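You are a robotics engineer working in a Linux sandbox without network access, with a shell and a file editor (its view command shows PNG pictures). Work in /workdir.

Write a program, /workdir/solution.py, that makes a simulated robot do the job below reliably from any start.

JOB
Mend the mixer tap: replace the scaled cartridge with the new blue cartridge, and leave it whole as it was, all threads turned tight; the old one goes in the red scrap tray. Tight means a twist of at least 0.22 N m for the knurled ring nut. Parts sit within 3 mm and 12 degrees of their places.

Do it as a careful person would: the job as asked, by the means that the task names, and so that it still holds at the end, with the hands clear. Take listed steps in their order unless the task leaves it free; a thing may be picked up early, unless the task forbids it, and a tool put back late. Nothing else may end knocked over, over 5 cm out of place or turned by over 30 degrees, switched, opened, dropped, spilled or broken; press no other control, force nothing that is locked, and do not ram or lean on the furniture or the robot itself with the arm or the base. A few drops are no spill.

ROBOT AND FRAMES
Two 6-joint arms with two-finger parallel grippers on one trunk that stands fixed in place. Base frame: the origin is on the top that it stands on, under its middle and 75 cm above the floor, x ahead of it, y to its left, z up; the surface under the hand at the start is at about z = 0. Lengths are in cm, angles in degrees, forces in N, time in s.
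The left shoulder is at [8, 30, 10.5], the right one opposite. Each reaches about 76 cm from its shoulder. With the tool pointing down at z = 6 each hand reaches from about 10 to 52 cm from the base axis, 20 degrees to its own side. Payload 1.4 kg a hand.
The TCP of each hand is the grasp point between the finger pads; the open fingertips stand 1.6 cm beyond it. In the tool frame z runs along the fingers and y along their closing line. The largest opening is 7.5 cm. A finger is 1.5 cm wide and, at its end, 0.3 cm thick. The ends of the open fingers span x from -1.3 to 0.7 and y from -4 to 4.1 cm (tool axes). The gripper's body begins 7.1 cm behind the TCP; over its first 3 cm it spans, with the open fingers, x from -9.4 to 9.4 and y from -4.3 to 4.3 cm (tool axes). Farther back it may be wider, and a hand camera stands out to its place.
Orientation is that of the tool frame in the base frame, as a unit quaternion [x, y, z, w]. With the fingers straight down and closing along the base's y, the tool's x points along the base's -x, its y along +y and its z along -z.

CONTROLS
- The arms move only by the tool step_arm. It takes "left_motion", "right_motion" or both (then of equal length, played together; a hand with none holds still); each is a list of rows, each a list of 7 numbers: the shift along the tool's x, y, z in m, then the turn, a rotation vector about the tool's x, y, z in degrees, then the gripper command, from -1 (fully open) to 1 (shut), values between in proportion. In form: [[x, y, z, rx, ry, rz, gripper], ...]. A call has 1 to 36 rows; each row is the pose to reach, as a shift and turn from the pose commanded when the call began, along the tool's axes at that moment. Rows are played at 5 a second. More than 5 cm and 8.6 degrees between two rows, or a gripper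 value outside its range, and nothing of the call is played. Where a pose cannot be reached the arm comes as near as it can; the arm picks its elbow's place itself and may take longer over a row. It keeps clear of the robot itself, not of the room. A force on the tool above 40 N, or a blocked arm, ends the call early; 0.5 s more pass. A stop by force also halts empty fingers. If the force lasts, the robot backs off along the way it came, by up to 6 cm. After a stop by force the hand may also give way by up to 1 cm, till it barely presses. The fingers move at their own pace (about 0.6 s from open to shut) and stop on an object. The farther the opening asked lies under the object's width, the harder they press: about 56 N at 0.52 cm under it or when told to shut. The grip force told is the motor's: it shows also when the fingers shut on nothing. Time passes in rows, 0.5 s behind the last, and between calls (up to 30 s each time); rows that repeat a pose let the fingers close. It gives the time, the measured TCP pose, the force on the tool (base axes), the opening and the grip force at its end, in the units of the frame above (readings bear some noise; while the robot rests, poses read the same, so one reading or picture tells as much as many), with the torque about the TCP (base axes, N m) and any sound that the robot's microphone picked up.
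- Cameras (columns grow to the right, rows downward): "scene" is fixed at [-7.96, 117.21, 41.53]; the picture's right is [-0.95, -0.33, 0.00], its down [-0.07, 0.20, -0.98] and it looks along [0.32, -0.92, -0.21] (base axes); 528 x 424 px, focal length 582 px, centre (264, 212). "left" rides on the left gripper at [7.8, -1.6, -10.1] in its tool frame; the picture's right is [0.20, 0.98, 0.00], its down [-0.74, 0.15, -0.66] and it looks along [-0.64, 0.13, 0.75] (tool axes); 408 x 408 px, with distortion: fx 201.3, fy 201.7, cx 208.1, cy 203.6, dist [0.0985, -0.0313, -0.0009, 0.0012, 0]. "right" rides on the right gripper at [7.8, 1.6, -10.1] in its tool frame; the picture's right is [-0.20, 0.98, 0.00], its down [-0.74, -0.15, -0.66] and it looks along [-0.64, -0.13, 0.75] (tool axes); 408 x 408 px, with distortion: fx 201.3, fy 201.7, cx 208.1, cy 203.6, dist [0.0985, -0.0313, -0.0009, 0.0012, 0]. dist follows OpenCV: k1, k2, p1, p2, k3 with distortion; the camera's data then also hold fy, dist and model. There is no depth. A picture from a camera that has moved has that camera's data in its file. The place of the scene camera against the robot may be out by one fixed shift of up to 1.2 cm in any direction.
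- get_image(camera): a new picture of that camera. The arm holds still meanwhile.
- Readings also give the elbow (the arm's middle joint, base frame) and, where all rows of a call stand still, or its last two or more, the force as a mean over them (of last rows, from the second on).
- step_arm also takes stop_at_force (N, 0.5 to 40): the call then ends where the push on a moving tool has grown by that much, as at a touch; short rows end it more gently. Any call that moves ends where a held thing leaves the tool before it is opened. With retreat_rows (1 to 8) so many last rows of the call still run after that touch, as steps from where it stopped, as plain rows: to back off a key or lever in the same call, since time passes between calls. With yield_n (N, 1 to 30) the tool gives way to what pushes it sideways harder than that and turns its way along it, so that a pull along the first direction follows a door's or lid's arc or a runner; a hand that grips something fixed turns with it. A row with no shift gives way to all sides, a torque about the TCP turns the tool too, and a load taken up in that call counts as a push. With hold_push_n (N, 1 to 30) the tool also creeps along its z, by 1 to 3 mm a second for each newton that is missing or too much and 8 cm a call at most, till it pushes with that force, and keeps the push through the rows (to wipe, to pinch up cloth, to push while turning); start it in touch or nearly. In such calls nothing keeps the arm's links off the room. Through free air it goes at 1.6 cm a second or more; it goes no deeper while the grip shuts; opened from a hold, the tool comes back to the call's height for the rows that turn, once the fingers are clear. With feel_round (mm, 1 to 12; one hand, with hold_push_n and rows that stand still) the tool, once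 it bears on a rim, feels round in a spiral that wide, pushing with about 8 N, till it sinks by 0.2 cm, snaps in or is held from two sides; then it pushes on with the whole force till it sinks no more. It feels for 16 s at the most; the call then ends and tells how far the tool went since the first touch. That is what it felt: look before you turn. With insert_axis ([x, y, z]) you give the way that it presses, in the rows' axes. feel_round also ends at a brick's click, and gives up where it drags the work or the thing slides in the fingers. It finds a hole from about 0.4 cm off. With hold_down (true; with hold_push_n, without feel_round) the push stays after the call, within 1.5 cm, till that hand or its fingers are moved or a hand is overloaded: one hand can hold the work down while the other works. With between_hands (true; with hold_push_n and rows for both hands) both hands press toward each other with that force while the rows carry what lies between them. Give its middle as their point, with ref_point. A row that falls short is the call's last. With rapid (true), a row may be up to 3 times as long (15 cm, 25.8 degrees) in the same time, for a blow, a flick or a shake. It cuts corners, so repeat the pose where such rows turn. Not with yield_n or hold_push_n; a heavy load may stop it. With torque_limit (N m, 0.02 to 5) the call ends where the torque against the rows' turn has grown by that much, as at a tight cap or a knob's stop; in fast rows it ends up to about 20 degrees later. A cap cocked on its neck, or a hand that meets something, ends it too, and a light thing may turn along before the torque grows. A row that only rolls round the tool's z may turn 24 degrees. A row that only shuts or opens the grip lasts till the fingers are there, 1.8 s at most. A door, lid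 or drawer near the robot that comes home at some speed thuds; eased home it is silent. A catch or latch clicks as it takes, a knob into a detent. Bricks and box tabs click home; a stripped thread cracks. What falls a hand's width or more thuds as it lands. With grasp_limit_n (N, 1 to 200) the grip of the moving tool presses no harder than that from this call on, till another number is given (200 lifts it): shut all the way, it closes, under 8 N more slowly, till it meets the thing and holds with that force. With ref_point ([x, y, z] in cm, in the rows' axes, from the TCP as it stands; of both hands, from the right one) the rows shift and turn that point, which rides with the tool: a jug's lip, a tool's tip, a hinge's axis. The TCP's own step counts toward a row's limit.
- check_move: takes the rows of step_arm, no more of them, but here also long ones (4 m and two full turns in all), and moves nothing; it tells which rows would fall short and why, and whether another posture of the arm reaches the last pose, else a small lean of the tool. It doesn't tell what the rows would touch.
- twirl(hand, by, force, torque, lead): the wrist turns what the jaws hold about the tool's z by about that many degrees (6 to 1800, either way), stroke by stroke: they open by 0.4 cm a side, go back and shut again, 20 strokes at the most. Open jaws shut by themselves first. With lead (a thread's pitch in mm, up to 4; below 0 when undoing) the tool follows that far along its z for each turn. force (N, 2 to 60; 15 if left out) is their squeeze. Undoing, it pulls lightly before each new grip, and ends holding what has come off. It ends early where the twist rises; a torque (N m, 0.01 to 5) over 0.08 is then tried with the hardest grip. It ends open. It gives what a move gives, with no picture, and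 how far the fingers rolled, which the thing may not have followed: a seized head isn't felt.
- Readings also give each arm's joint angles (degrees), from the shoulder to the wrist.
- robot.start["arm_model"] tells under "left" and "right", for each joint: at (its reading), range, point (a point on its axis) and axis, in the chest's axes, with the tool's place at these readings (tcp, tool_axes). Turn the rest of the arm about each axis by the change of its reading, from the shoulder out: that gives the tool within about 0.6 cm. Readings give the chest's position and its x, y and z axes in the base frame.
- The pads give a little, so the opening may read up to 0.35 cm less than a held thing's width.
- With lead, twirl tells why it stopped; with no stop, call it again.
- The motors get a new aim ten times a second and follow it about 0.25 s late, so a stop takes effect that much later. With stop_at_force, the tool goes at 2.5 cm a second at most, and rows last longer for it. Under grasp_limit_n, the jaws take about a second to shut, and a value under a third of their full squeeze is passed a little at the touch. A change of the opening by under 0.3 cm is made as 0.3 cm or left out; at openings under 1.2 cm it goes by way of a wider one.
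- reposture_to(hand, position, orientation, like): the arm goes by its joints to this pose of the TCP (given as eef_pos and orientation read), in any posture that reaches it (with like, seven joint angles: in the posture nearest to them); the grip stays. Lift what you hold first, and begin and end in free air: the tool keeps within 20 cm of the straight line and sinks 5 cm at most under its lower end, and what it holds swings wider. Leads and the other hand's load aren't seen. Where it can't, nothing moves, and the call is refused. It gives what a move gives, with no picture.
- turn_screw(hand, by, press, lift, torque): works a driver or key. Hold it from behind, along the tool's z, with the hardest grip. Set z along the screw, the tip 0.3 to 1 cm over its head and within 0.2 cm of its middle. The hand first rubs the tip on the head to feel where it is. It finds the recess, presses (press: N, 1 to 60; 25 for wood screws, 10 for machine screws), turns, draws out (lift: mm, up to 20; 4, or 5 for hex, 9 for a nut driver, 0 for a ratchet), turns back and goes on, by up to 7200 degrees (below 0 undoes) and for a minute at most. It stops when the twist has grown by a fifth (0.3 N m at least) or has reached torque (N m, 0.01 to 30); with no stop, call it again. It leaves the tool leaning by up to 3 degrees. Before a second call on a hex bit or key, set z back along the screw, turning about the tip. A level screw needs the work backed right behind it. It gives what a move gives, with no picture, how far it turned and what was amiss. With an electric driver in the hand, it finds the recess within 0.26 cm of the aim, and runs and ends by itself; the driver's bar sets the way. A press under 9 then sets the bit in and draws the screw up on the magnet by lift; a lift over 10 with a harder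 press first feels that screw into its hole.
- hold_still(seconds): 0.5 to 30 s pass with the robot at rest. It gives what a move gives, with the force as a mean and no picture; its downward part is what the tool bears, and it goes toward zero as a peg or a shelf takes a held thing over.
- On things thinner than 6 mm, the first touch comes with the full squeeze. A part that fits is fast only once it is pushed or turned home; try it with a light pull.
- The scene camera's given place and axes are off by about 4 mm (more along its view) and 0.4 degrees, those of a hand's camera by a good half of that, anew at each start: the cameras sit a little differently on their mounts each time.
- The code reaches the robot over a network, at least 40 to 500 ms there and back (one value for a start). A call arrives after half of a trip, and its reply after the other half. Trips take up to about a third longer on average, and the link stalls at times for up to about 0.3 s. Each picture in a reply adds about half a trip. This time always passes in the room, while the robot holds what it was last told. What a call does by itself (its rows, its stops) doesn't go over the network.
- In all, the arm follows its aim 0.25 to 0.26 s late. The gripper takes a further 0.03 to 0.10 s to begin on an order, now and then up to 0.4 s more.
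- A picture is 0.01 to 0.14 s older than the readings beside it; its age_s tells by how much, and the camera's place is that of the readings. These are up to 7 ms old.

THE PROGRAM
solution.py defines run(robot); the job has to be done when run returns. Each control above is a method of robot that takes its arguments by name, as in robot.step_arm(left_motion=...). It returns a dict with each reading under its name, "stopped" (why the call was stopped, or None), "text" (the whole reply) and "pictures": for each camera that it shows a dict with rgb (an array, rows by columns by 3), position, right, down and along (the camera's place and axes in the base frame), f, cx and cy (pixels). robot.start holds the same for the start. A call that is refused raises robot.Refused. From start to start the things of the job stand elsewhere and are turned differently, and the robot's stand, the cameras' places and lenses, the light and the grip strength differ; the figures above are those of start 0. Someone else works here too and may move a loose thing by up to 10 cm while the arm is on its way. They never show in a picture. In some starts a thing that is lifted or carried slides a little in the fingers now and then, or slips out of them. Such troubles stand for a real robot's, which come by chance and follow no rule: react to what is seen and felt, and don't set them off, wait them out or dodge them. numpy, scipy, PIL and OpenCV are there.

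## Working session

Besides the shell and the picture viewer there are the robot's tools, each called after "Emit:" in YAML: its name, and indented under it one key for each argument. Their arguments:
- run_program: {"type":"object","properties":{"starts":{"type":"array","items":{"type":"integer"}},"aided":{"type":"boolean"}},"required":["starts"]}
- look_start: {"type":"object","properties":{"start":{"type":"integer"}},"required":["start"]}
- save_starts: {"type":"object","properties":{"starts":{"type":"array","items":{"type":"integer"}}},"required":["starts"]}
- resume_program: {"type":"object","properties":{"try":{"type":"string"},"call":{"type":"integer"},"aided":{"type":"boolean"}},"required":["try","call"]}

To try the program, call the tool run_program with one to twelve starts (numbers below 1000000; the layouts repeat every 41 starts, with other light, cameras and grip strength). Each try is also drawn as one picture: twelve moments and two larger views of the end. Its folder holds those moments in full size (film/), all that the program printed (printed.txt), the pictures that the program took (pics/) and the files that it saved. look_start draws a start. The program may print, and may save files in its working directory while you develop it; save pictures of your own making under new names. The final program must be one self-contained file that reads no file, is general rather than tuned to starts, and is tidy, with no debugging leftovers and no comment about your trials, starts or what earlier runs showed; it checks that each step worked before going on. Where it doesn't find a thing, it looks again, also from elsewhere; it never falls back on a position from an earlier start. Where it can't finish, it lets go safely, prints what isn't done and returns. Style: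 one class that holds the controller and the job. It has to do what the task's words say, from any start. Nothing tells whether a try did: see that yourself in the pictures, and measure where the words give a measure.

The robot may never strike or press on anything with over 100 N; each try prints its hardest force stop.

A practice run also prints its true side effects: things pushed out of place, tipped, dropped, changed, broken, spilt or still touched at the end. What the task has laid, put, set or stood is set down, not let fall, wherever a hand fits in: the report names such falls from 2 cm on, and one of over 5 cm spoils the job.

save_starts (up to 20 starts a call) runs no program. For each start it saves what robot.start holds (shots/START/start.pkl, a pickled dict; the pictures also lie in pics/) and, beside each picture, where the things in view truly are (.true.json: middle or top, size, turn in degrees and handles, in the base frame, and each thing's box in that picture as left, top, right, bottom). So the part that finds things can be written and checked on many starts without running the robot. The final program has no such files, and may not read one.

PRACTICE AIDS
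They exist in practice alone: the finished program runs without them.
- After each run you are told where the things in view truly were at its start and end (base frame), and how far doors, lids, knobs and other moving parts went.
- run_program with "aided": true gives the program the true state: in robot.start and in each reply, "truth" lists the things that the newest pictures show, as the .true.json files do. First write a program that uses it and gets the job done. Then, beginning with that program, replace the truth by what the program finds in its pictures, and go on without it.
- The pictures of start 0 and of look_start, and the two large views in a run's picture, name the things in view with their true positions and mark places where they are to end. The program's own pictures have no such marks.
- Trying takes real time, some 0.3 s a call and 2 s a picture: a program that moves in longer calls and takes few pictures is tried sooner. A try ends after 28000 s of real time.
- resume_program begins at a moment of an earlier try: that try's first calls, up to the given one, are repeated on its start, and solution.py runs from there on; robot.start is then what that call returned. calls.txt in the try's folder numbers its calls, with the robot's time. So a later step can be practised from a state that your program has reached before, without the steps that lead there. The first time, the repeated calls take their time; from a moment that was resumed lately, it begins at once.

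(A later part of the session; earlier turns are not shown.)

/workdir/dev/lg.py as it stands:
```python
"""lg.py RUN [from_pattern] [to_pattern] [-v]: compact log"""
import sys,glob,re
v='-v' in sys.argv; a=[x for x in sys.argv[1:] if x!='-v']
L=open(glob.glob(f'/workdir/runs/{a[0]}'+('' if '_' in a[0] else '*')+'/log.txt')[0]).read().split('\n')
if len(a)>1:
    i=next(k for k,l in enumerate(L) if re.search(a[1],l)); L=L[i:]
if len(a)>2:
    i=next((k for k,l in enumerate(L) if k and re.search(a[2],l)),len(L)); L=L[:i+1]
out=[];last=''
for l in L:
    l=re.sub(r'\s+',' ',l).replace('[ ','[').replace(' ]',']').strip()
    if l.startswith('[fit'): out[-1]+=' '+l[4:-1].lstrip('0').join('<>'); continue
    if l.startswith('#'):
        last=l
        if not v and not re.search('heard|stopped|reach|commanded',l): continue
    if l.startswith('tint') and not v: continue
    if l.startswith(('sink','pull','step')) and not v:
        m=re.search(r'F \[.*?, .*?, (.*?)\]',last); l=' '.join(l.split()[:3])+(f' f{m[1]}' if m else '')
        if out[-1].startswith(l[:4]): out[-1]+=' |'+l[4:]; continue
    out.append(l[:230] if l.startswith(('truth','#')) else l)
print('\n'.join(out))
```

Emit:
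run_program:
  starts: [52,54,55,56,57,58]
  aided: true

```text
start 52: the program ran to its end; ended at 1875 s after 879 calls; force stops 15, the hardest at 50 N; side effects: none; picture: runs/024_start52/film.png
truly, at the start (base frame, cm): mixer tap middle [34.1, 18.5, 4.9], turned -62.0 degrees; blue cartridge middle [35.4, 37.7, 4.5], turned -87.0 degrees; red collar ring middle [35.6, 19.3, 11.2], turned -62.0 degrees; dome cover middle [35.6, 19.3, 9.6], turned -62.0 degrees; mixer lever middle [33.1, 18.0, 13.2], turned -62.0 degrees; red scrap tray top [28.2, -10.2, 0.4], turned -60.0 degrees; spare parts board middle [28.2, 43.3, 0.6], turned -87.0 degrees; mixer tap leaflet middle [58.1, 15.4, 13.3], turned -88.0 degrees; red scrap tray middle [28.2, -10.2, 1.1], turned -60.0 degrees
truly, at the end (base frame, cm): mixer tap middle [34.1, 18.5, 4.9], turned -62.0 degrees; blue cartridge middle [42.6, 37.2, 1.4], turned -177.0 degrees; knurled ring nut middle [22.3, 49.0, 3.1], turned 137.0 degrees; dome cover middle [20.2, 50.9, 2.2], turned 6.0 degrees; mixer lever middle [33.1, 17.9, 13.2], turned -62.0 degrees; scaled cartridge middle [26.9, -7.2, 1.8], turned -149.0 degrees; red scrap tray top [28.2, -10.2, 0.4], turned -60.0 degrees; spare parts board middle [28.2, 43.4, 0.6], turned -87.0 degrees; red scrap tray middle [28.2, -10.2, 1.1], turned -60.0 degrees; mixer tap leaflet middle [58.2, 15.4, 13.3], turned -89.0 degrees
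['0:0', '1:2', '2:1', '3:1', '4:FAIL', '5:0', '6:1', '7:FAIL', '8:FAIL', '9:FAIL', '10:FAIL', '11:1', '12:0']

start 54: the program ran to its end; ended at 2720 s after 1393 calls; force stops 0; side effects: none; picture: runs/024_start54/film.png
truly, at the start (base frame, cm): mixer tap middle [27.7, 9.4, 4.9], turned -54.0 degrees; blue cartridge middle [39.6, 32.7, 4.5], turned -89.0 degrees; dome cover middle [29.0, 10.4, 9.6], turned -54.0 degrees; mixer lever middle [26.8, 8.7, 13.2], turned -54.0 degrees; red scrap tray top [35.9, -16.9, 0.4], turned -120.0 degrees; spare parts board middle [32.7, 38.6, 0.6], turned -89.0 degrees; red scrap tray middle [35.9, -16.9, 1.1], turned -120.0 degrees; mixer tap leaflet middle [58.2, 10.0, 13.3], turned -91.0 degrees
truly, at the end (base frame, cm): mixer tap middle [27.7, 9.4, 4.9], turned -54.0 degrees; dome cover middle [29.0, 10.4, 9.6], turned 143.0 degrees; mixer lever middle [26.8, 8.8, 13.2], turned -54.0 degrees; scaled cartridge middle [36.2, -17.3, 1.5], turned -57.0 degrees; red scrap tray top [35.9, -16.9, 0.4], turned -120.0 degrees; spare parts board middle [32.7, 38.5, 0.6], turned -89.0 degrees; red scrap tray middle [35.9, -16.9, 1.1], turned -120.0 degrees
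['0:0', '1:1', '2:1', '3:1', '4:1', '5:0', '6:1', '7:1', '8:2', '9:1', '10:1', '11:4', '12:0']

start 55: the program ran to its end; ended at 2239 s after 1156 calls; force stops 0; side effects: none; picture: runs/024_start55/film.png
truly, at the start (base frame, cm): mixer tap middle [21.3, -0.6, 4.9], turned -103.0 degrees; blue cartridge middle [37.0, 19.5, 4.5], turned -92.0 degrees; dome cover middle [23.0, -1.0, 9.6], turned -103.0 degrees; mixer lever middle [20.3, -0.3, 13.2], turned -103.0 degrees; red scrap tray top [33.8, -27.9, 0.4], turned -99.0 degrees; red scrap tray middle [33.8, -27.9, 1.1], turned -99.0 degrees; spare parts board middle [30.4, 25.7, 0.6], turned -92.0 degrees; mixer tap leaflet middle [56.8, -15.7, 13.3], turned -93.0 degrees
truly, at the end (base frame, cm): mixer tap middle [21.4, -0.6, 4.9], turned -103.0 degrees; dome cover middle [23.0, -1.0, 9.6], turned 112.0 degrees; mixer lever middle [20.3, -0.3, 13.2], turned -103.0 degrees; scaled cartridge middle [33.2, -27.7, 1.6], turned 92.0 degrees; red scrap tray top [33.8, -27.9, 0.4], turned -99.0 degrees; red scrap tray middle [33.8, -27.9, 1.1], turned -99.0 degrees; spare parts board middle [30.4, 25.7, 0.6], turned -92.0 degrees; mixer tap leaflet middle [57.8, -15.9, 13.3], turned -95.0 degrees
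['0:0', '1:1', '2:1', '3:1', '4:2', '5:0', '6:1', '7:1', '8:1', '9:1', '10:1', '11:1', '12:0']

start 56: the program ran to its end; ended at 2286 s after 1109 calls; force stops 3, the hardest at 46 N; side effects: mx worn was dropped, not set down; picture: runs/024_start56/film.png
truly, at the start (base frame, cm): mixer tap middle [20.9, -0.9, 4.9], turned -84.0 degrees; blue cartridge middle [38.1, 17.2, 4.5], turned -89.0 degrees; dome cover middle [22.6, -0.7, 9.6], turned -84.0 degrees; mixer lever middle [19.8, -1.0, 13.2], turned -84.0 degrees; spare parts board middle [31.2, 23.1, 0.6], turned -89.0 degrees; red scrap tray middle [28.5, -26.2, 1.1], turned -109.0 degrees; mixer tap leaflet middle [57.4, -2.9, 13.3], turned -85.0 degrees
truly, at the end (base frame, cm): mixer tap middle [20.9, -0.9, 4.9], turned -84.0 degrees; knurled ring nut middle [29.1, 13.6, 1.8], turned -18.0 degrees; dome cover middle [22.6, -0.7, 9.6], turned -44.0 degrees; mixer lever middle [19.8, -1.0, 13.2], turned -83.0 degrees; scaled cartridge middle [27.9, -26.5, 1.6], turned -80.0 degrees; red scrap tray top [28.3, -26.3, 0.4], turned -110.0 degrees; red scrap tray middle [28.3, -26.3, 1.1], turned -110.0 degrees; spare parts board middle [31.2, 23.1, 0.6], turned -89.0 degrees
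['0:0', '1:2', '2:1', '3:1', '4:FAIL', '5:0', '6:3', '7:1', '8:FAIL', '9:1', '10:3', '11:1', '12:0']

start 57: the program ran to its end; ended at 3166 s after 1385 calls; force stops 0; side effects: none; picture: runs/024_start57/film.png
truly, at the start (base frame, cm): mixer tap middle [20.3, -3.7, 4.9], turned -72.0 degrees; blue cartridge middle [36.2, 15.4, 4.5], turned -100.0 degrees; red collar ring middle [21.9, -3.2, 11.2], turned -72.0 degrees; dome cover middle [21.9, -3.2, 9.6], turned -72.0 degrees; mixer lever middle [19.2, -4.1, 13.2], turned -72.0 degrees; red scrap tray top [26.6, -26.4, 0.4], turned -94.0 degrees; spare parts board middle [30.5, 22.5, 0.6], turned -100.0 degrees; red scrap tray middle [26.6, -26.4, 1.1], turned -94.0 degrees; mixer tap leaflet middle [57.2, -3.5, 13.3], turned -87.0 degrees
truly, at the end (base frame, cm): mixer tap middle [20.3, -3.7, 4.9], turned -72.0 degrees; blue cartridge middle [21.7, -3.2, 10.1], turned -74.0 degrees; red collar ring middle [21.9, -3.2, 11.2], turned 54.0 degrees; dome cover middle [21.9, -3.2, 9.6], turned 15.0 degrees; mixer lever middle [26.7, 6.6, 1.5], turned -152.0 degrees; scaled cartridge middle [25.8, -27.2, 1.7], turned 100.0 degrees; red scrap tray top [26.6, -26.4, 0.4], turned -94.0 degrees; red scrap tray middle [26.6, -26.4, 1.1], turned -94.0 degrees; spare parts board middle [30.5, 22.5, 0.6], turned -100.0 degrees; mixer tap leaflet middle [57.2, -3.5, 13.3], turned -87.0 degrees
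['0:0', '1:FAIL', '2:1', '3:1', '4:2', '5:0', '6:1', '7:1', '8:1', '9:1', '10:1', '11:FAIL', '12:0']

start 58: the program ran to its end; ended at 4340 s after 1496 calls; force stops 0; side effects: mx worn was dropped, not set down; picture: runs/024_start58/film.png
truly, at the start (base frame, cm): mixer tap middle [23.8, 5.8, 4.9], turned -61.0 degrees; blue cartridge middle [35.8, 28.7, 4.5], turned -90.0 degrees; dome cover middle [25.3, 6.7, 9.6], turned -61.0 degrees; mixer lever middle [22.8, 5.3, 13.2], turned -61.0 degrees; red scrap tray top [27.8, -21.7, 0.4], turned -80.0 degrees; spare parts board middle [28.9, 34.6, 0.6], turned -90.0 degrees; mixer tap leaflet middle [54.9, 19.5, 13.3], turned -93.0 degrees; red scrap tray middle [27.8, -21.7, 1.1], turned -80.0 degrees
truly, at the end (base frame, cm): mixer tap middle [23.8, 5.8, 4.9], turned -61.0 degrees; blue cartridge middle [25.1, 6.6, 10.1], turned -59.0 degrees; red collar ring middle [25.2, 6.7, 11.2], turned -177.0 degrees; dome cover middle [25.3, 6.7, 9.6], turned -40.0 degrees; mixer lever middle [24.5, 47.0, 1.4], turned 120.0 degrees; scaled cartridge middle [26.6, -22.7, 1.8], turned -66.0 degrees; red scrap tray top [27.8, -21.7, 0.4], turned -80.0 degrees; spare parts board middle [29.1, 34.6, 0.6], turned -89.0 degrees; red scrap tray middle [27.8, -21.7, 1.1], turned -80.0 degrees; mixer tap leaflet middle [54.9, 19.5, 13.3], turned -93.0 degrees
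['0:0', '1:3', '2:1', '3:3', '4:1', '5:0', '6:1', '7:1', '8:2', '9:1', '10:2', '11:NOTFOUND', '12:0']
```

```bash
cd /workdir; python3 dev/lg.py 024_start52 'DROP nut' '===== 5' | grep -v hypothesis | cut -c1-260 | head -50
```

```text
DROP nut [25.63, 40.21, 18.65]
TROUBLE the nut slipped out of the fingers ['remove', 'put_by', 'set_down', 'travel', 'play', 'lose_hold']
truth ring.nut [20.9, 40.4, 1.8] y-132 t180
search nut [25.1 40.19 0.54] [(array([20.44, 40.84, 2.37]), 59), (array([20.44, 40.83, 2.37]), 59), (array([35.26, 19.37, 0.46]), 20), (array([33.27, 48.08, 3.62]), 20)] <81> <82> <83> <84>
examined nut [20.44 40.87 2.51] tilt 178.95 yaw 53.83 score 175.57 <85>
clearest 0.35 [20.44 40.87 1.82] -180.00 [0.09 0.05 1.85 -0. -0. -150.]
GRASP nut [0.11 -0.06 -0.47 46.32 172.87 -0.34]
spot nut [20.71 40.91 3.1] 79.83 tilt 179.87 moved [0.28 0.04 -0.1] support 0.73 190 <86>
spot nut [20.8 41.03 3.04] 16.30 tilt 179.87 moved [0.09 0.11 -0.05] support 0.71 187 <87>
sink 0.35 0.37 f1.9 | 0.05 0.06 f3.3 | -0.25 -0.15 f7.1
truth ring.nut [21.2, 40.6, 3.5] y-132 t180
held nut [0.02 0.02 -0.09 -0.08 0.63 -0.04] support 0.72 162 <88>
clearest 132.93 [20.8 48.91 1.64] 117.00 [0.51 0. 1.9 0. 36. 0.]
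truth ring.nut [20.9, 48.5, 4.2] y166 t178
held nut [-0.01 -0. -0. -0.08 -0.11 0.03] support 0.71 162 <89>
#344 t729.4 n2 l [20.68 48.96 4.86] err [-0.29 0.01 0.87] [0.9 0.8 -0.] F [0.8, -4.0, 17.3] T [0.26, -0.23, -0.09] w 3.88 52.50 stopped in row 2 (left hand): the force on the tool passed its limit at 47 N (the readings are from af
#345 t730.5 n2 l [20.68 48.96 4.86] err [-0.31 0.02 0.83] [0.7 0.7 0.1] F [1.7, -3.5, 18.5] T [0.26, -0.21, -0.04] w 3.88 53.20 stopped in row 2 (left hand): the force on the tool passed its limit at 50 N (the readings are from af
sink 2.03 2.26 f20.6 | 1.88 2.00 f24.4 | 1.73 1.94 f28.6 | 1.58 1.90 f36.8
#350 t735.4 n2 l [20.68 48.96 4.79] err [-0.28 0.03 0.94] [0.9 0.4 0.1] F [-0.3, -3.7, 19.2] T [0.19, -0.2, -0.03] w 3.88 52.60 stopped in row 2 (left hand): the force on the tool passed its limit at 44 N (the readings are from af
sink 1.43 2.37 f19.2
TROUBLE the nut does not come to rest where it should ['remove', 'put_by', 'set_down', 'touch_down']
clearest 132.92 [20.8 48.91 1.64] 117.00 [0.51 0. 1.9 0. 36. 0.]
truth ring.nut [20.8, 48.5, 4.3] y166 t179
held nut [-0.05 0.01 0. -0.02 0.9 -0.02] support 0.73 146 <90>
#359 t752.4 n2 l [20.62 48.99 4.86] err [-0.31 0.06 0.87] [1.1 0.6 0.3] F [-0.3, -4.2, 18.0] T [0.19, -0.22, -0.03] w 3.88 53.10 stopped in row 2 (left hand): the force on the tool passed its limit at 44 N (the readings are from a
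#360 t753.4 n2 l [20.62 48.99 4.86] err [-0.31 0.07 0.88] [0.9 1. 0.3] F [0.8, -4.5, 19.8] T [0.27, -0.2, -0.05] w 3.88 52.70 stopped in row 2 (left hand): the force on the tool passed its limit at 48 N (the readings are from afte
sink 2.08 2.23 f22.9 | 1.93 2.08 f24.6 | 1.78 1.91 f30.0 | 1.63 1.87 f36.0
#365 t758.5 n2 l [20.62 48.99 4.84] err [-0.29 0.1 0.9] [0.9 0.6 0.2] F [0.2, -3.7, 18.8] T [0.28, -0.24, -0.06] w 3.88 52.40 stopped in row 2 (left hand): the force on the tool passed its limit at 44 N (the readings are from afte
sink 1.48 2.37 f18.8
TROUBLE the nut does not come to rest where it should ['remove', 'put_by', 'set_down', 'touch_down']
clearest 132.97 [20.8 48.91 1.64] 117.00 [0.51 0. 1.9 0. 36. 0.]
truth colla.ring [32.1, 41.8, 1.6] y17 t0
held nut [-0.01 0.01 0.02 -0.1 1.04 -0.] support 0.64 140 <91>
#374 t775.8 n2 l [20.59 49. 4.88] err [-0.35 0.02 0.83] [0.8 0.4 0.5] F [0.4, -3.4, 18.6] T [0.29, -0.16, -0.08] w 3.88 52.40 stopped in row 2 (left hand): the force on the tool passed its limit at 44 N (the readings are from afte
#375 t776.9 n2 l [20.59 49. 4.88] err [-0.36 0.02 0.84] [0.9 0.7 0.4] F [0.9, -4.6, 19.7] T [0.28, -0.23, -0.06] w 3.88 52.30 stopped in row 2 (left hand): the force on the tool passed its limit at 48 N (the readings are from afte
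sink 2.04 2.14 f20.3 | 1.89 2.04 f23.9 | 1.74 1.93 f30.0 | 1.59 1.88 f35.0
#380 t782.0 n2 l [20.59 49. 4.82] err [-0.32 0.02 0.93] [0.8 0.7 0.4] F [0.6, -3.5, 19.2] T [0.29, -0.23, -0.09] w 3.88 53.10 stopped in row 2 (left hand): the force on the tool passed its limit at 45 N (the readings are from afte
sink 1.44 2.37 f19.2
TROUBLE the nut does not come to rest where it should ['remove', 'put_by', 'set_down', 'touch_down']
clearest 133.03 [20.8 48.91 1.64] 117.00 [0.51 0. 1.9 0. 36. 0.]
truth blue.cart [35.4, 37.8, 4.5] y-87 t0; ring.nut [20.7, 48.5, 4.3] y166 t179; dome.cove [20.7, 50.3, 2.2] y16 t0; parts.boar [28.2, 43.4, 0.6] y-87 t0
held nut [-0.02 -0.01 0. 0.12 0.69 -0.05] support 0.71 138 <92>
#389 t798.7 n2 l [20.57 49.02 4.88] err [-0.41 0.02 0.87] [0.8 0.9 0.4] F [0.2, -3.9, 18.3] T [0.3, -0.27, -0.03] w 3.88 52.50 stopped in row 2 (left hand): the force on the tool passed its limit at 46 N (the readings are from aft
#390 t799.8 n2 l [20.57 49.02 4.88] err [-0.42 0.03 0.87] [0.7 1. 0.4] F [0.8, -4.4, 18.5] T [0.27, -0.22, -0.05] w 3.88 52.70 stopped in row 2 (left hand): the force on the tool passed its limit at 44 N (the readings are from aft
sink 2.07 2.17 f20.4 | 1.92 2.07 f22.9 | 1.77 2.01 f26.9 | 1.62 1.89 f36.2
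#395 t804.7 n2 l [20.57 49.02 4.85] err [-0.42 0.02 0.91] [0.8 0.8 0.4] F [0.8, -6.2, 18.7] T [0.33, -0.22, -0.05] w 3.88 52.90 stopped in row 2 (left hand): the force on the tool passed its limit at 46 N (the readings are from af
sink 1.47 2.38 f18.7
TROUBLE the nut does not come to rest where it should ['remove', 'put_by', 'set_down', 'touch_down']
clearest 133.33 [20.8 48.91 1.64] 117.00 [0.51 0. 1.9 0. 36. 0.]
truth ring.nut [20.8, 48.6, 4.4] y166 t179
```

```bash
cd /workdir && python3 dev/lg.py 024_start56 'DROP nut' '===== 5' | grep -v hypothesis | cut -c1-260 | head -50
```

```text
DROP nut [27.8, 17.43, 19.56]
TROUBLE the nut slipped out of the fingers ['remove', 'put_by', 'free_spot', 'view', 'travel', 'play', 'lose_hold']
truth colla.ring [27.0, 16.4, 1.6] y-69 t0; ring.nut [27.8, 14.4, 2.3] y-20 t16
search nut [27.31 18.47 0.33] [(array([27.54, 14.79, 1.88]), 28), (array([27.56, 14.77, 1.83]), 27), (array([22.23, -0.19, 0.33]), 20), (array([36.49, 23.78, 3.54]), 12)] <71>
search nut [25.15 13.94 0.] [(array([27.75, 14.86, 1.84]), 31), (array([27.74, 14.87, 1.88]), 31), (array([22.23, -0.19, 0.33]), 20), (array([36.49, 23.78, 3.54]), 12)] <72>
search nut [30.9 27.83 0.] [(array([22.23, -0.19, 0.33]), 20), (array([36.49, 23.78, 3.54]), 12), (array([37.92, 23.58, 3.41]), 12), (array([27.64, 29.32, 3.38]), 8)] <73>
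search nut [20. 30.01 0.] [(array([25.45, 16.29, 3.45]), 21), (array([25.43, 16.31, 3.47]), 20), (array([22.23, -0.19, 0.33]), 20), (array([36.49, 23.78, 3.54]), 12)] <74>
search nut [13. 17.89 0.] [(array([25.45, 16.29, 3.45]), 21), (array([25.43, 16.31, 3.47]), 20), (array([22.23, -0.19, 0.33]), 20), (array([36.49, 23.78, 3.54]), 12)] <75>
search nut [37.95 7.64 0.] [(array([25.45, 16.29, 3.45]), 21), (array([25.43, 16.31, 3.47]), 20), (array([22.23, -0.19, 0.33]), 20), (array([36.49, 23.78, 3.54]), 12)] <76>
search nut [14.55 6.52 0.] [(array([27.97, 14.78, 2.16]), 30), (array([27.97, 14.78, 2.16]), 30), (array([25.45, 16.29, 3.45]), 21), (array([25.43, 16.31, 3.47]), 20)] <77>
search nut [44.85 26.61 0.] [(array([25.45, 16.29, 3.45]), 21), (array([25.43, 16.31, 3.47]), 20), (array([22.23, -0.19, 0.33]), 20), (array([36.49, 23.78, 3.54]), 12)] <78>
search nut [25.5 -3.76 0.] [(array([25.45, 16.29, 3.45]), 21), (array([25.43, 16.31, 3.47]), 20), (array([22.23, -0.19, 0.33]), 20), (array([36.49, 23.78, 3.54]), 12)] <79>
search nut [27.65 42.51 0.] [(array([25.45, 16.29, 3.45]), 21), (array([25.43, 16.31, 3.47]), 20), (array([22.23, -0.19, 0.33]), 20), (array([36.49, 23.78, 3.54]), 12)] <80>
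search nut [13. 42.13 0.] [(array([25.45, 16.29, 3.45]), 21), (array([25.43, 16.31, 3.47]), 20), (array([22.23, -0.19, 0.33]), 20), (array([36.49, 23.78, 3.54]), 12)] <81>
search nut [41.35 46.49 0.] [(array([25.45, 16.29, 3.45]), 21), (array([25.43, 16.31, 3.47]), 20), (array([22.23, -0.19, 0.33]), 20), (array([36.49, 23.78, 3.54]), 12)] <82>
search nut [16.57 52.67 0.] [(array([25.45, 16.29, 3.45]), 21), (array([25.43, 16.31, 3.47]), 20), (array([22.23, -0.19, 0.33]), 20), (array([36.49, 23.78, 3.54]), 12)] <83>
search nut [28.37 61.96 0.] [(array([25.45, 16.29, 3.45]), 21), (array([25.43, 16.31, 3.47]), 20), (array([22.23, -0.19, 0.33]), 20), (array([36.49, 23.78, 3.54]), 12)] <84>
search nut [1.66 54.63 0.] [(array([25.45, 16.29, 3.45]), 21), (array([25.43, 16.31, 3.47]), 20), (array([22.23, -0.19, 0.33]), 20), (array([36.49, 23.78, 3.54]), 12)] <85> <86> <87> <88>
examined nut [21.8 -0.27 10.11] tilt 19.77 yaw -83.86 score 51.62 <89>
clearest 16.10 [22.04 -0.27 9.46] -83.86 [0.03 0.11 1.91 -7.85 10.23 74.71]
GRASP nut [0.03 0.11 1.91 -7.85 10.23 74.71]
spot nut [21.92 -0.34 9.44] -83.91 tilt 19.79 moved [-0.12 -0.07 -0.02] support 0.57 92 <90>
spot nut [21.69 -0.45 9.36] -83.89 tilt 19.83 moved [-0.23 -0.1 -0.09] support 0.47 100 <91>
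search nut [21.92 -0.34 9.44] [(array([22.23, -0.19, 0.33]), 25), (array([27.87, 14.91, 1.98]), 24)] <92> <93> <94> <95>
examined nut [21.82 -0.21 10.14] tilt 20.19 yaw -84.14 score 48.83 <96>
TROUBLE the nut has moved ['remove', 'put_by', 'gather', 'pick_up', 'grasp', 'come_to', 'sight']
search nut [22.05 -0.25 9.5] [(array([22.23, -0.19, 0.33]), 25), (array([27.73, 15.01, 2.24]), 17), (array([25.74, -2.73, 2.12]), 15), (array([22.55, 11.8 , 2.11]), 8)] <97> <98> <99> <100>
examined nut [22.47 0.26 9.75] tilt 2.32 yaw -83.41 score 53.06 <101>
clearest 0.38 [22.46 0.27 9.06] -83.41 [-0.09 -0.05 1.85 0. 0. 30.]
GRASP nut [-0.07 -0.02 1.85 -1.37 1.9 30.]
spot nut [21.87 0.35 9.09] -83.41 tilt 0.03 moved [-0.58 0.08 0.04] support 0.69 100 <102>
spot nut [21.72 0.37 9.17] -83.42 tilt 0.04 moved [-0.15 0.01 0.08] support 0.65 100 <103>
spot nut [21.59 0.27 9.15] -83.42 tilt 0.03 moved [-0.13 -0.1 -0.03] support 0.61 101 <104>
sink 0.33 0.31 f0.7 | 0.03 -0.02 f1.6
TROUBLE the fingers missed the nut ['remove', 'put_by', 'gather', 'pick_up', 'grasp', 'take_hold', 'close']
search nut [21.59 0.27 9.15] [(array([28.04, 14.95, 1.85]), 25), (array([22.23, -0.19, 0.33]), 25)] <105> <106> <107> <108>
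examined nut [22.3 0.18 9.67] tilt 1.34 yaw -83.39 score 53.18 <109>
TROUBLE the nut has fallen onto the tap ['remove', 'put_by', 'find_part']
GRASP nut [-0.05 0.09 1.85 0. 0. -62.35]
track plate [0.05 0.15 0.06 -0.14 0.02 0.22] support 0.70 409 <110>
track plate [0.1 0.01 0.12 -0.07 -0.02 0.02] support 0.71 387 <111>
TROUBLE the fingers missed the nut ['remove', 'take_off', 'unscrew', 'grasp', 'take_hold', 'close']
GRASP nut [-0.05 0.09 1.85 0. 0. -62.49]
track plate [-0.09 -0. 0.07 -0.13 0.05 -0.05] support 0.71 409 <112>
track plate [0.07 -0.04 0.05 -0.08 0.07 -0.08] support 0.73 388 <113>
TROUBLE the fingers missed the nut ['remove', 'take_off', 'unscrew', 'grasp', 'take_hold', 'close']
===== 5 choose_scrap_hand [] call 428 cpu 263.35
```

```bash
cd /workdir && python3 dev/lg.py 024_start57 'DROP lever' '===== 2' | grep -v hypothesis | sed 's/array//g' | cut -c1-200 | head -44
```

```text
DROP lever [26.59, 5.65, 19.27]
TROUBLE the lever slipped out of the fingers ['remove', 'put_by', 'free_spot', 'view', 'travel', 'play', 'lose_hold']
truth mixer.leve [26.2, 7.6, 1.5] y-175 t90; scale.cart [21.7, -3.3, 10.1] y-72 t0
search lever [26.41 6.53 0.2] [(([21.63, -2.86, 0.25]), 25), (([27.75, 4.03, 1.79]), 23), (([26.63, 7.83, 1.34]), 22), (([25.91, 7.82, 1.35]), 20)] <19> <20> <21> <22>
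examined lever [25.89 8.06 1.66] tilt 89.73 yaw -90.45 score 79.99 <29>
clearest 6.71 [28.68 8.16 0.02] 94.83 [3.02 0.05 4.31 -0. -0. -150.]
truth mixer.leve [26.7, 6.7, 1.6] y-154 t48
search lever [28.76 7.11 1.92] [(([26.66, 7.52, 1.43]), 21), (([26.89, 7.97, 1.73]), 21), (([21.63, -2.86, 0.25]), 20), (([27. , 7.92, 1.87]), 20)] <30> <31> <32> <33>
examined lever [26.46 7.11 1.07] tilt 178.65 yaw 83.22 score 48.81 <34>
clearest 65.54 [28.2 4.91 -0.18] 38.49 [0. -0. 2.63 3.46 5.32 -65.94]
GRASP lever [-0.01 -0.02 -0.25 -148.78 -96.62 -6.07]
spot lever [28.01 4.62 2.22] 61.05 tilt 179.98 moved [-0.2 -0.29 0.02] support 0.45 128 <35>
search lever [28.23 4.9 2.2] [(([21.63, -2.86, 0.25]), 25), (([26.6 , 7.47, 1.36]), 24), (([26.97, 7.17, 1.46]), 20), (([27.34, 7.3 , 1.39]), 20)] <36> <37> <38> <39>
examined lever [26.55 7.21 1.13] tilt 178.54 yaw -36.89 score 57.48 <43>
TROUBLE the lever has moved ['remove', 'put_by', 'gather', 'pick_up', 'grasp', 'come_to', 'sight']
search lever [28.32 5.08 2.38] [(([21.63, -2.86, 0.25]), 25), (([26.64, 7.38, 1.35]), 23), (([26.74, 7.27, 1.49]), 21), (([27.26, 7.61, 1.75]), 20)] <44> <45> <46> <47>
examined lever [26.5 7.09 1.1] tilt 179.23 yaw -13.22 score 58.40 <51>
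clearest 88.20 [28.19 4.85 -0.12] 37.06 [-0. 0.67 2.53 -28.19 -28.19 -86.76]
GRASP lever [0.01 -0.68 -0.14 106.2 106. -34.89]
spot lever [28.51 4.08 2.24] -119.38 tilt 179.97 moved [0.33 -0.77 -0.02] support 0.27 128 <52>
search lever [28.19 4.84 2.26] [(([26.58, 7.16, 1.05]), 27), (([26.59, 7.4 , 1.27]), 26), (([26.59, 7.38, 1.27]), 25), (([21.63, -2.86, 0.25]), 25)] <53> <54> <55> <56>
examined lever [26.55 7.16 0.99] tilt 178.44 yaw -16.35 score 51.10 <57>
TROUBLE the lever has moved ['remove', 'put_by', 'gather', 'pick_up', 'grasp', 'come_to', 'sight']
search lever [28.31 5.03 2.25] [(([21.63, -2.86, 0.25]), 25), (([26.7 , 7.52, 1.35]), 25), (([26.83, 7.39, 1.48]), 24), (([26.98, 7.52, 1.46]), 20)] <58> <59> <60> <61>
examined lever [26.45 7.07 0.98] tilt 179.23 yaw -24.05 score 50.26 <65>
clearest 110.46 [28.14 4.83 -0.24] 37.02 [-0. 0.2 2.61 -4.71 -4.71 -89.91]
GRASP lever [0.01 -0.22 -0.23 123.68 123.64 -6.78]
spot lever [28.43 5.09 2.12] 98.24 tilt 179.98 moved [0.3 0.26 -0.01] support 0.45 128 <66>
search lever [28.14 4.82 2.14] [(([21.63, -2.86, 0.25]), 25), (([26.99, 7.22, 1.56]), 21), (([26.85, 7.28, 1.38]), 19), (([26.86, 7.28, 1.37]), 19)] <67> <68> <69> <70>
examined lever [26.47 7.03 1.11] tilt 178.82 yaw -0.53 score 56.78 <74>
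TROUBLE the lever has moved ['remove', 'put_by', 'gather', 'pick_up', 'grasp', 'come_to', 'sight']
search lever [28.16 4.77 2.24] [(([21.63, -2.86, 0.25]), 25), (([26.76, 7.3 , 1.41]), 23), (([26.99, 7.1 , 1.49]), 19), (([27.11, 7. , 1.5]), 17)] <75> <76> <77> <78>
examined lever [26.51 7.11 1.12] tilt 177.13 yaw 52.96 score 57.68 <82>
clearest 91.14 [28.13 4.82 -0.21] 35.13 [0.24 0.54 2.57 -29.74 -19.31 -110.99]
GRASP lever [0.23 -0.6 -0.16 82.1 127.45 -25.74]
spot lever [28.42 4.3 2.16] -153.93 tilt 179.96 moved [0.29 -0.52 -0.01] support 0.40 128 <83>
search lever [28.16 4.78 2.17] [(([27.06, 7.76, 1.72]), 26), (([21.63, -2.86, 0.25]), 25), (([26.55, 7.43, 1.34]), 24), (([27. , 7.62, 1.79]), 20)] <84> <85> <86> <87>
examined lever [26.54 7.12 1.14] tilt 177.28 yaw 58.50 score 60.16 <88>
TROUBLE the lever has moved ['remove', 'put_by', 'gather', 'pick_up', 'grasp', 'come_to', 'sight']
search lever [28.21 4.81 2.2] [(([26.67, 7.2 , 1.]), 25), (([21.63, -2.86, 0.25]), 25), (([26.84, 7.87, 1.79]), 18), (([48.75, -2.18, 1.76]), 10)] <89> <90> <91> <92>
examined lever [26.47 7.1 1.06] tilt 179.34 yaw 70.08 score 58.27 <93>
clearest 121.85 [28.16 4.87 -0.17] 37.01 [-0.2 0.46 2.59 -13.81 -21.27 -64.99]
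GRASP lever [-0.21 -0.47 -0.21 137.44 89.22 -29.96]
spot lever [28.5 4.29 2.28] 142.69 tilt 179.97 moved [0.34 -0.58 0.07] support 0.37 128 <94>
```

```bash
cd /workdir && python3 dev/lg.py 024_start58 '===== 11' '===== 12' | grep -v hypothesis | sed 's/array//g' | cut -c1-200 | head -44
```

```text
===== 11 refit ['lever'] call 1319 cpu 612.78
GRASP lever [-0.05 -0.2 1.86 3.93 -5.12 74.93]
spot lever [20.75 43.07 1.32] 16.32 tilt 0.12 moved [-0.24 0.34 0.02] support 0.47 120 <321>
search lever [20.99 42.73 1.3] [(([22.24, 40.57, 2.31]), 36), (([22.24, 40.57, 2.31]), 36), (([26.36, 6.84, 0.25]), 20), (([19.42, 74.75, 1.77]), 19)] <322> <323> <324> <325>
examined lever [22.28 40.54 2.55] tilt 0.44 yaw 31.44 score 76.95 <326>
TROUBLE the lever has moved ['refit', 'pick_up', 'grasp', 'come_to', 'sight']
GRASP lever [-0.1 -0.18 1.86 3.14 -5.44 59.94]
spot lever [20.66 43.11 1.25] 31.48 tilt 0.09 moved [-0.16 0.18 -0.09] support 0.77 119 <327>
spot lever [20.69 43.19 1.27] 31.60 tilt 0.17 moved [0.03 0.08 0.02] support 0.75 120 <328>
truth mixer.leve [21.8, 40.2, 4.1] y32 t1
held lever [0.07 0.01 0. 0.12 -0.47 -0.91] support 0.82 108 <329>
DROP lever [20.69, 42.34, 14.81]
TROUBLE the lever slipped out of the fingers ['refit', 'p', 'put_on', 'travel', 'play', 'lose_hold']
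truth mixer.leve [25.3, 45.7, 2.2] y-53 t90
search lever [20.93 43.19 0.2] [(([25.62, 46.13, 1.62]), 24), (([25.62, 46.13, 1.61]), 24), (([26.36, 6.84, 0.25]), 20), (([19.46, 74.76, 1.76]), 18)] <330> <331> <332> <333>
examined lever [25.81 46.45 2.56] tilt 87.90 yaw 26.01 score 44.98 <334>
search lever [27.66 42.52 0.] [(([26.36, 6.84, 0.25]), 20), (([25.99, 45.62, 3.14]), 20), (([26.11, 46.8 , 1.61]), 20), (([19.46, 74.76, 1.76]), 18)] <335>
search lever [13.01 42.14 0.] [(([26.36, 6.84, 0.25]), 20), (([25.99, 45.62, 3.14]), 20), (([26.11, 46.8 , 1.61]), 20), (([19.46, 74.76, 1.76]), 18)] <336>
search lever [16.58 52.68 0.] [(([26.36, 6.84, 0.25]), 20), (([25.99, 45.62, 3.14]), 20), (([26.11, 46.8 , 1.61]), 20), (([19.46, 74.76, 1.76]), 18)] <337>
search lever [20.01 30.02 0.] [(([23.16, 51.12, 1.71]), 21), (([26.36, 6.84, 0.25]), 20), (([25.99, 45.62, 3.14]), 20), (([26.11, 46.8 , 1.61]), 20)] <338> <339> <340> <341>
search lever [30.91 27.84 0.] [(([54.44, 36.78, 1.49]), 20), (([26.36, 6.84, 0.25]), 20), (([25.99, 45.62, 3.14]), 20), (([26.11, 46.8 , 1.61]), 20)] <342>
search lever [28.38 61.97 0.] [(([54.44, 36.78, 1.49]), 20), (([26.36, 6.84, 0.25]), 20), (([25.99, 45.62, 3.14]), 20), (([26.11, 46.8 , 1.61]), 20)] <343>
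search lever [41.36 46.5 0.] [(([54.44, 36.78, 1.49]), 20), (([26.36, 6.84, 0.25]), 20), (([25.99, 45.62, 3.14]), 20), (([26.11, 46.8 , 1.61]), 20)] <344>
search lever [1.67 54.64 0.] [(([54.44, 36.78, 1.49]), 20), (([26.36, 6.84, 0.25]), 20), (([25.99, 45.62, 3.14]), 20), (([26.11, 46.8 , 1.61]), 20)] <345>
search lever [13.01 17.9 0.] [(([54.44, 36.78, 1.49]), 20), (([26.36, 6.84, 0.25]), 20), (([25.99, 45.62, 3.14]), 20), (([26.11, 46.8 , 1.61]), 20)] <346>
search lever [44.86 26.62 0.] [(([54.44, 36.78, 1.49]), 20), (([26.36, 6.84, 0.25]), 20), (([25.99, 45.62, 3.14]), 20), (([26.11, 46.8 , 1.61]), 20)] <347>
search lever [25.16 13.95 0.] [(([52.92, 7.1 , 1.76]), 21), (([54.44, 36.78, 1.49]), 20), (([26.36, 6.84, 0.25]), 20), (([25.99, 45.62, 3.14]), 20)] <348>
search lever [14.56 6.53 0.] [(([52.92, 7.1 , 1.76]), 21), (([54.44, 36.78, 1.49]), 20), (([26.36, 6.84, 0.25]), 20), (([25.99, 45.62, 3.14]), 20)] <349>
search lever [37.96 7.65 0.] [(([52.92, 7.1 , 1.76]), 21), (([54.44, 36.78, 1.49]), 20), (([26.36, 6.84, 0.25]), 20), (([25.99, 45.62, 3.14]), 20)] <350>
search lever [25.51 -3.75 0.] [(([52.92, 7.1 , 1.76]), 21), (([54.44, 36.78, 1.49]), 20), (([26.36, 6.84, 0.25]), 20), (([25.99, 45.62, 3.14]), 20)] <351> <352> <353> <354>
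clearest 3.11 [24.05 48.55 0.11] 37.43 [2.83 0. 4.31 0. 0. 0.]
truth mixer.leve [24.5, 47.0, 1.4] y120 t38
search lever [23.21 47.92 1.97] [(([26.79, 48.64, 1.76]), 21), (([26.36, 6.84, 0.25]), 20)] <364>
search lever [27.66 42.52 0.] [(([25.55, 47.4 , 1.36]), 26), (([26.79, 48.64, 1.76]), 21), (([26.36, 6.84, 0.25]), 20), (([21.03, 74.54, 1.79]), 17)] <365> <366> <367> <368>
search lever [16.58 52.68 0.] [(([24.94, 46.66, 2.51]), 21), (([26.79, 48.64, 1.76]), 21), (([26.36, 6.84, 0.25]), 20), (([21.03, 74.54, 1.79]), 17)] <369>
search lever [13.01 42.14 0.] [(([24.94, 46.66, 2.51]), 21), (([26.79, 48.64, 1.76]), 21), (([26.36, 6.84, 0.25]), 20), (([21.03, 74.54, 1.79]), 17)] <370>
search lever [28.38 61.97 0.] [(([24.94, 46.66, 2.51]), 21), (([26.79, 48.64, 1.76]), 21), (([26.36, 6.84, 0.25]), 20), (([21.03, 74.54, 1.79]), 17)] <371>
search lever [20.01 30.02 0.] [(([24.94, 46.66, 2.51]), 21), (([26.79, 48.64, 1.76]), 21), (([26.36, 6.84, 0.25]), 20), (([21.03, 74.54, 1.79]), 17)] <372>
search lever [41.36 46.5 0.] [(([24.94, 46.66, 2.51]), 21), (([26.79, 48.64, 1.76]), 21), (([26.36, 6.84, 0.25]), 20), (([21.03, 74.54, 1.79]), 17)] <373>
search lever [30.91 27.84 0.] [(([54.4 , 36.75, 1.5]), 22), (([24.94, 46.66, 2.51]), 21), (([26.79, 48.64, 1.76]), 21), (([26.36, 6.84, 0.25]), 20)] <374>
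search lever [1.67 54.64 0.] [(([24.94, 46.66, 2.51]), 21), (([26.79, 48.64, 1.76]), 21), (([26.36, 6.84, 0.25]), 20), (([25.9 , 48.2 , 1.36]), 18)] <375>
search lever [44.86 26.62 0.] [(([24.94, 46.66, 2.51]), 21), (([26.79, 48.64, 1.76]), 21), (([26.36, 6.84, 0.25]), 20), (([25.9 , 48.2 , 1.36]), 18)] <376>
search lever [13.01 17.9 0.] [(([24.94, 46.66, 2.51]), 21), (([26.79, 48.64, 1.76]), 21), (([26.36, 6.84, 0.25]), 20), (([25.9 , 48.2 , 1.36]), 18)] <377>
search lever [25.16 13.95 0.] [(([24.94, 46.66, 2.51]), 21), (([26.79, 48.64, 1.76]), 21), (([26.36, 6.84, 0.25]), 20), (([52.86, 7. , 1.73]), 20)] <378>
```

```bash
cd /workdir && for r in 56 58; do python3 dev/lg.py 024_start$r 'DROP old' '===== 7' | grep -v hypothesis | sed 's/array//g' | grep -vE '^(search|slab|fits)' | cut -c1-200 | head -44; echo; done
```

```text
DROP old cartridge [27.1, -26.77, 18.94]
TROUBLE the old cartridge slipped out of the fingers ['scrap', 'set_down', 'travel', 'play', 'lose_hold']
truth scale.cart [32.0, -26.1, 1.7] y97 t90
examined old cartridge [34.07 -25.94 2.37] tilt 87.77 yaw -166.27 score 74.99 <131>
clearest 0.05 [33.14 -26.06 1.15] -173.14 [0.1 -0. 2.05 0. 0. 180.]
GRASP old cartridge [-0.79 0.1 4.48 -121.24 7.28 126.06]
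spot old cartridge [37.61 -25.3 2.36] -165.03 tilt 89.98 moved [0.15 0.23 -0.04] support 0.62 172 <132>
spot old cartridge [37.73 -25.32 2.36] -165.17 tilt 89.97 moved [0.12 -0.01 -0.01] support 0.52 162 <133>
sink 0.31 0.40 f2.4 | 0.01 0.14 f2.2 | -0.29 -0.16 f2.5
TROUBLE the fingers missed the old cartridge ['scrap', 'gather', 'pick_up', 'grasp', 'take_hold', 'close']
truth scale.cart [32.0, -25.6, 1.6] y-82 t90
examined old cartridge [34.1 -25.41 2.28] tilt 89.19 yaw -165.31 score 98.05 <138>
clearest 30.02 [33.17 -25.54 1.04] -172.23 [0.59 -0. 2.02 46.59 -0. 173.87]
GRASP old cartridge [-0.75 0.09 4.95 -85.89 5.19 151.22]
spot old cartridge [38.14 -24.77 2.48] -165.39 tilt 90.00 moved [0.66 0.18 0.18] support 0.87 161 <139>
spot old cartridge [38.09 -24.74 2.53] -165.57 tilt 89.98 moved [-0.05 0.03 0.05] support 0.83 161 <140>
spot old cartridge [38.15 -24.68 2.48] -165.32 tilt 89.84 moved [0.06 0.06 -0.05] support 0.85 158 <141>
sink 0.33 0.34 f1.4 | 0.03 0.07 f2.2 | -0.27 -0.39 f3.4
truth scale.cart [32.1, -25.5, 3.5] y-83 t90
held old cartridge [-0.01 0. 0. 0.19 -0.18 0.18] support 0.79 78 <142>
truth scale.cart [24.4, -27.6, 21.3] y-164 t44
truth scale.cart [31.0, -25.9, 3.3] y-157 t55
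held old cartridge [-0.45 -0.07 0.49 0.27 -7.25 -4.51] support 0.58 78 <144>
sink 1.20 1.44 f8.1 | 0.90 1.12 f10.2 | 0.60 0.85 f17.7 | 0.54 0.83 f19.7 | 0.48 0.80 f18.8 | 0.42 0.65 f22.7 | 0.36 0.56 f22.5 | 0.30 0.45 f21.8
truth scale.cart [29.5, -25.3, 1.6] y-82 t90; scrap.tray [28.3, -26.3, 1.1] y-110 t0
spot old cartridge [35.08 -23.78 2.58] -158.77 tilt 89.99 moved [-0.5 1.36 0.] support 0.39 114 <145>
examined old cartridge [31.57 -25.13 2.37] tilt 89.19 yaw -165.61 score 62.45 <150>
TROUBLE the old cartridge has moved ['scrap', 'sight']
examined old cartridge [31.55 -25.12 2.45] tilt 89.60 yaw -164.83 score 56.91 <155>
clearest 0.09 [30.62 -25.23 1.21] -172.83 [0.1 -0. 2.05 0. 0. 180.]
GRASP old cartridge [-0.79 0.11 4.46 -122.69 8.57 123.55]
spot old cartridge [35.04 -24.48 2.43] -164.06 tilt 89.94 moved [0.11 0.21 -0.03] support 0.53 164 <156>
spot old cartridge [35.11 -24.46 2.31] -165.38 tilt 89.84 moved [0.07 0.02 -0.12] support 0.54 166 <157>
sink 0.41 0.45 f2.0 | 0.11 0.16 f2.1 | -0.19 -0.11 f2.0
truth scale.cart [29.8, -25.2, 3.1] y-84 t89
held old cartridge [-0.61 -0.04 0.47 0.28 -6.95 -4.57] support 0.55 80 <158>
truth scale.cart [24.2, -27.4, 23.6] y-54 t115
truth scale.cart [28.6, -26.6, 4.4] y-93 t83
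held old cartridge [-0.91 0.02 1.37 -0.04 -3.77 2.8] support 0.62 96 <160>
sink 1.20 1.30 f1.4 | 0.90 0.96 f-0.2 | 0.60 0.61 f1.4 | 0.30 0.33 f1.7 | 0.00 0.03 f2.2 | -0.30 -0.18 f0.6 | -0.60 -0.37 f2.0 | -0.90 -0.69 f2.3 | -1.20 -0.99 f6.5 | -1.50 -1.06 f16.9
truth scale.cart [27.9, -26.5, 1.6] y-80 t90
spot old cartridge [34.11 -25.68 1.15] -161.74 tilt 90.06 moved [-0.35 -0.27 0.08] support 0.61 163 <161>
===== 7 refit ['new cartridge'] call 589 cpu 332.52

DROP old cartridge [22.77, -24.33, 24.24]
TROUBLE the old cartridge slipped out of the fingers ['scrap', 'find_flat', 'view', 'travel', 'play', 'lose_hold']
truth scale.cart [32.5, -19.0, 2.4] y-75 t79
examined old cartridge [34.37 -19.2 2.18] tilt 81.84 yaw 21.93 score 67.94 <185>
clearest 52.60 [35.43 -18.9 1.07] 16.13 [-0.2 0. 2.06 0. -6. 0.]
GRASP old cartridge [-0.81 0.08 4.15 -4.86 -95.91 -4.37]
spot old cartridge [31.38 -20.08 1.77] 21.58 tilt 81.77 moved [0.26 0.06 0.08] support 0.65 131 <186>
spot old cartridge [31.44 -20.02 1.77] 21.44 tilt 81.70 moved [0.05 0.06 -0.01] support 0.69 129 <187>
sink 0.30 0.34 f2.4 | 0.00 0.07 f1.9 | -0.30 -0.21 f2.3
truth scale.cart [32.5, -19.2, 4.2] y-74 t80
held old cartridge [0.01 0.02 0.02 0.02 -0.57 -1.36] support 0.67 95 <188>
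truth scale.cart [21.2, -23.8, 23.9] y-72 t65
truth scale.cart [26.5, -22.8, 4.7] y-66 t88
held old cartridge [-0.01 -0.01 0.01 0.01 -0.53 -0.14] support 0.63 95 <190>
sink 1.20 1.15 f0.5 | 0.90 0.90 f1.3 | 0.84 0.88 f0.5 | 0.54 0.57 f1.8 | 0.24 0.28 f1.6 | -0.06 -0.01 f1.9 | -0.36 -0.19 f7.1 | -0.66 -0.29 f14.6
truth scale.cart [26.6, -22.7, 1.8] y-66 t90
spot old cartridge [25.63 -24.26 1.64] 31.24 tilt 90.00 moved [-0.11 -0.11 0.1] support 0.66 131 <191>
===== 7 refit ['new cartridge'] call 778 cpu 466.52
```

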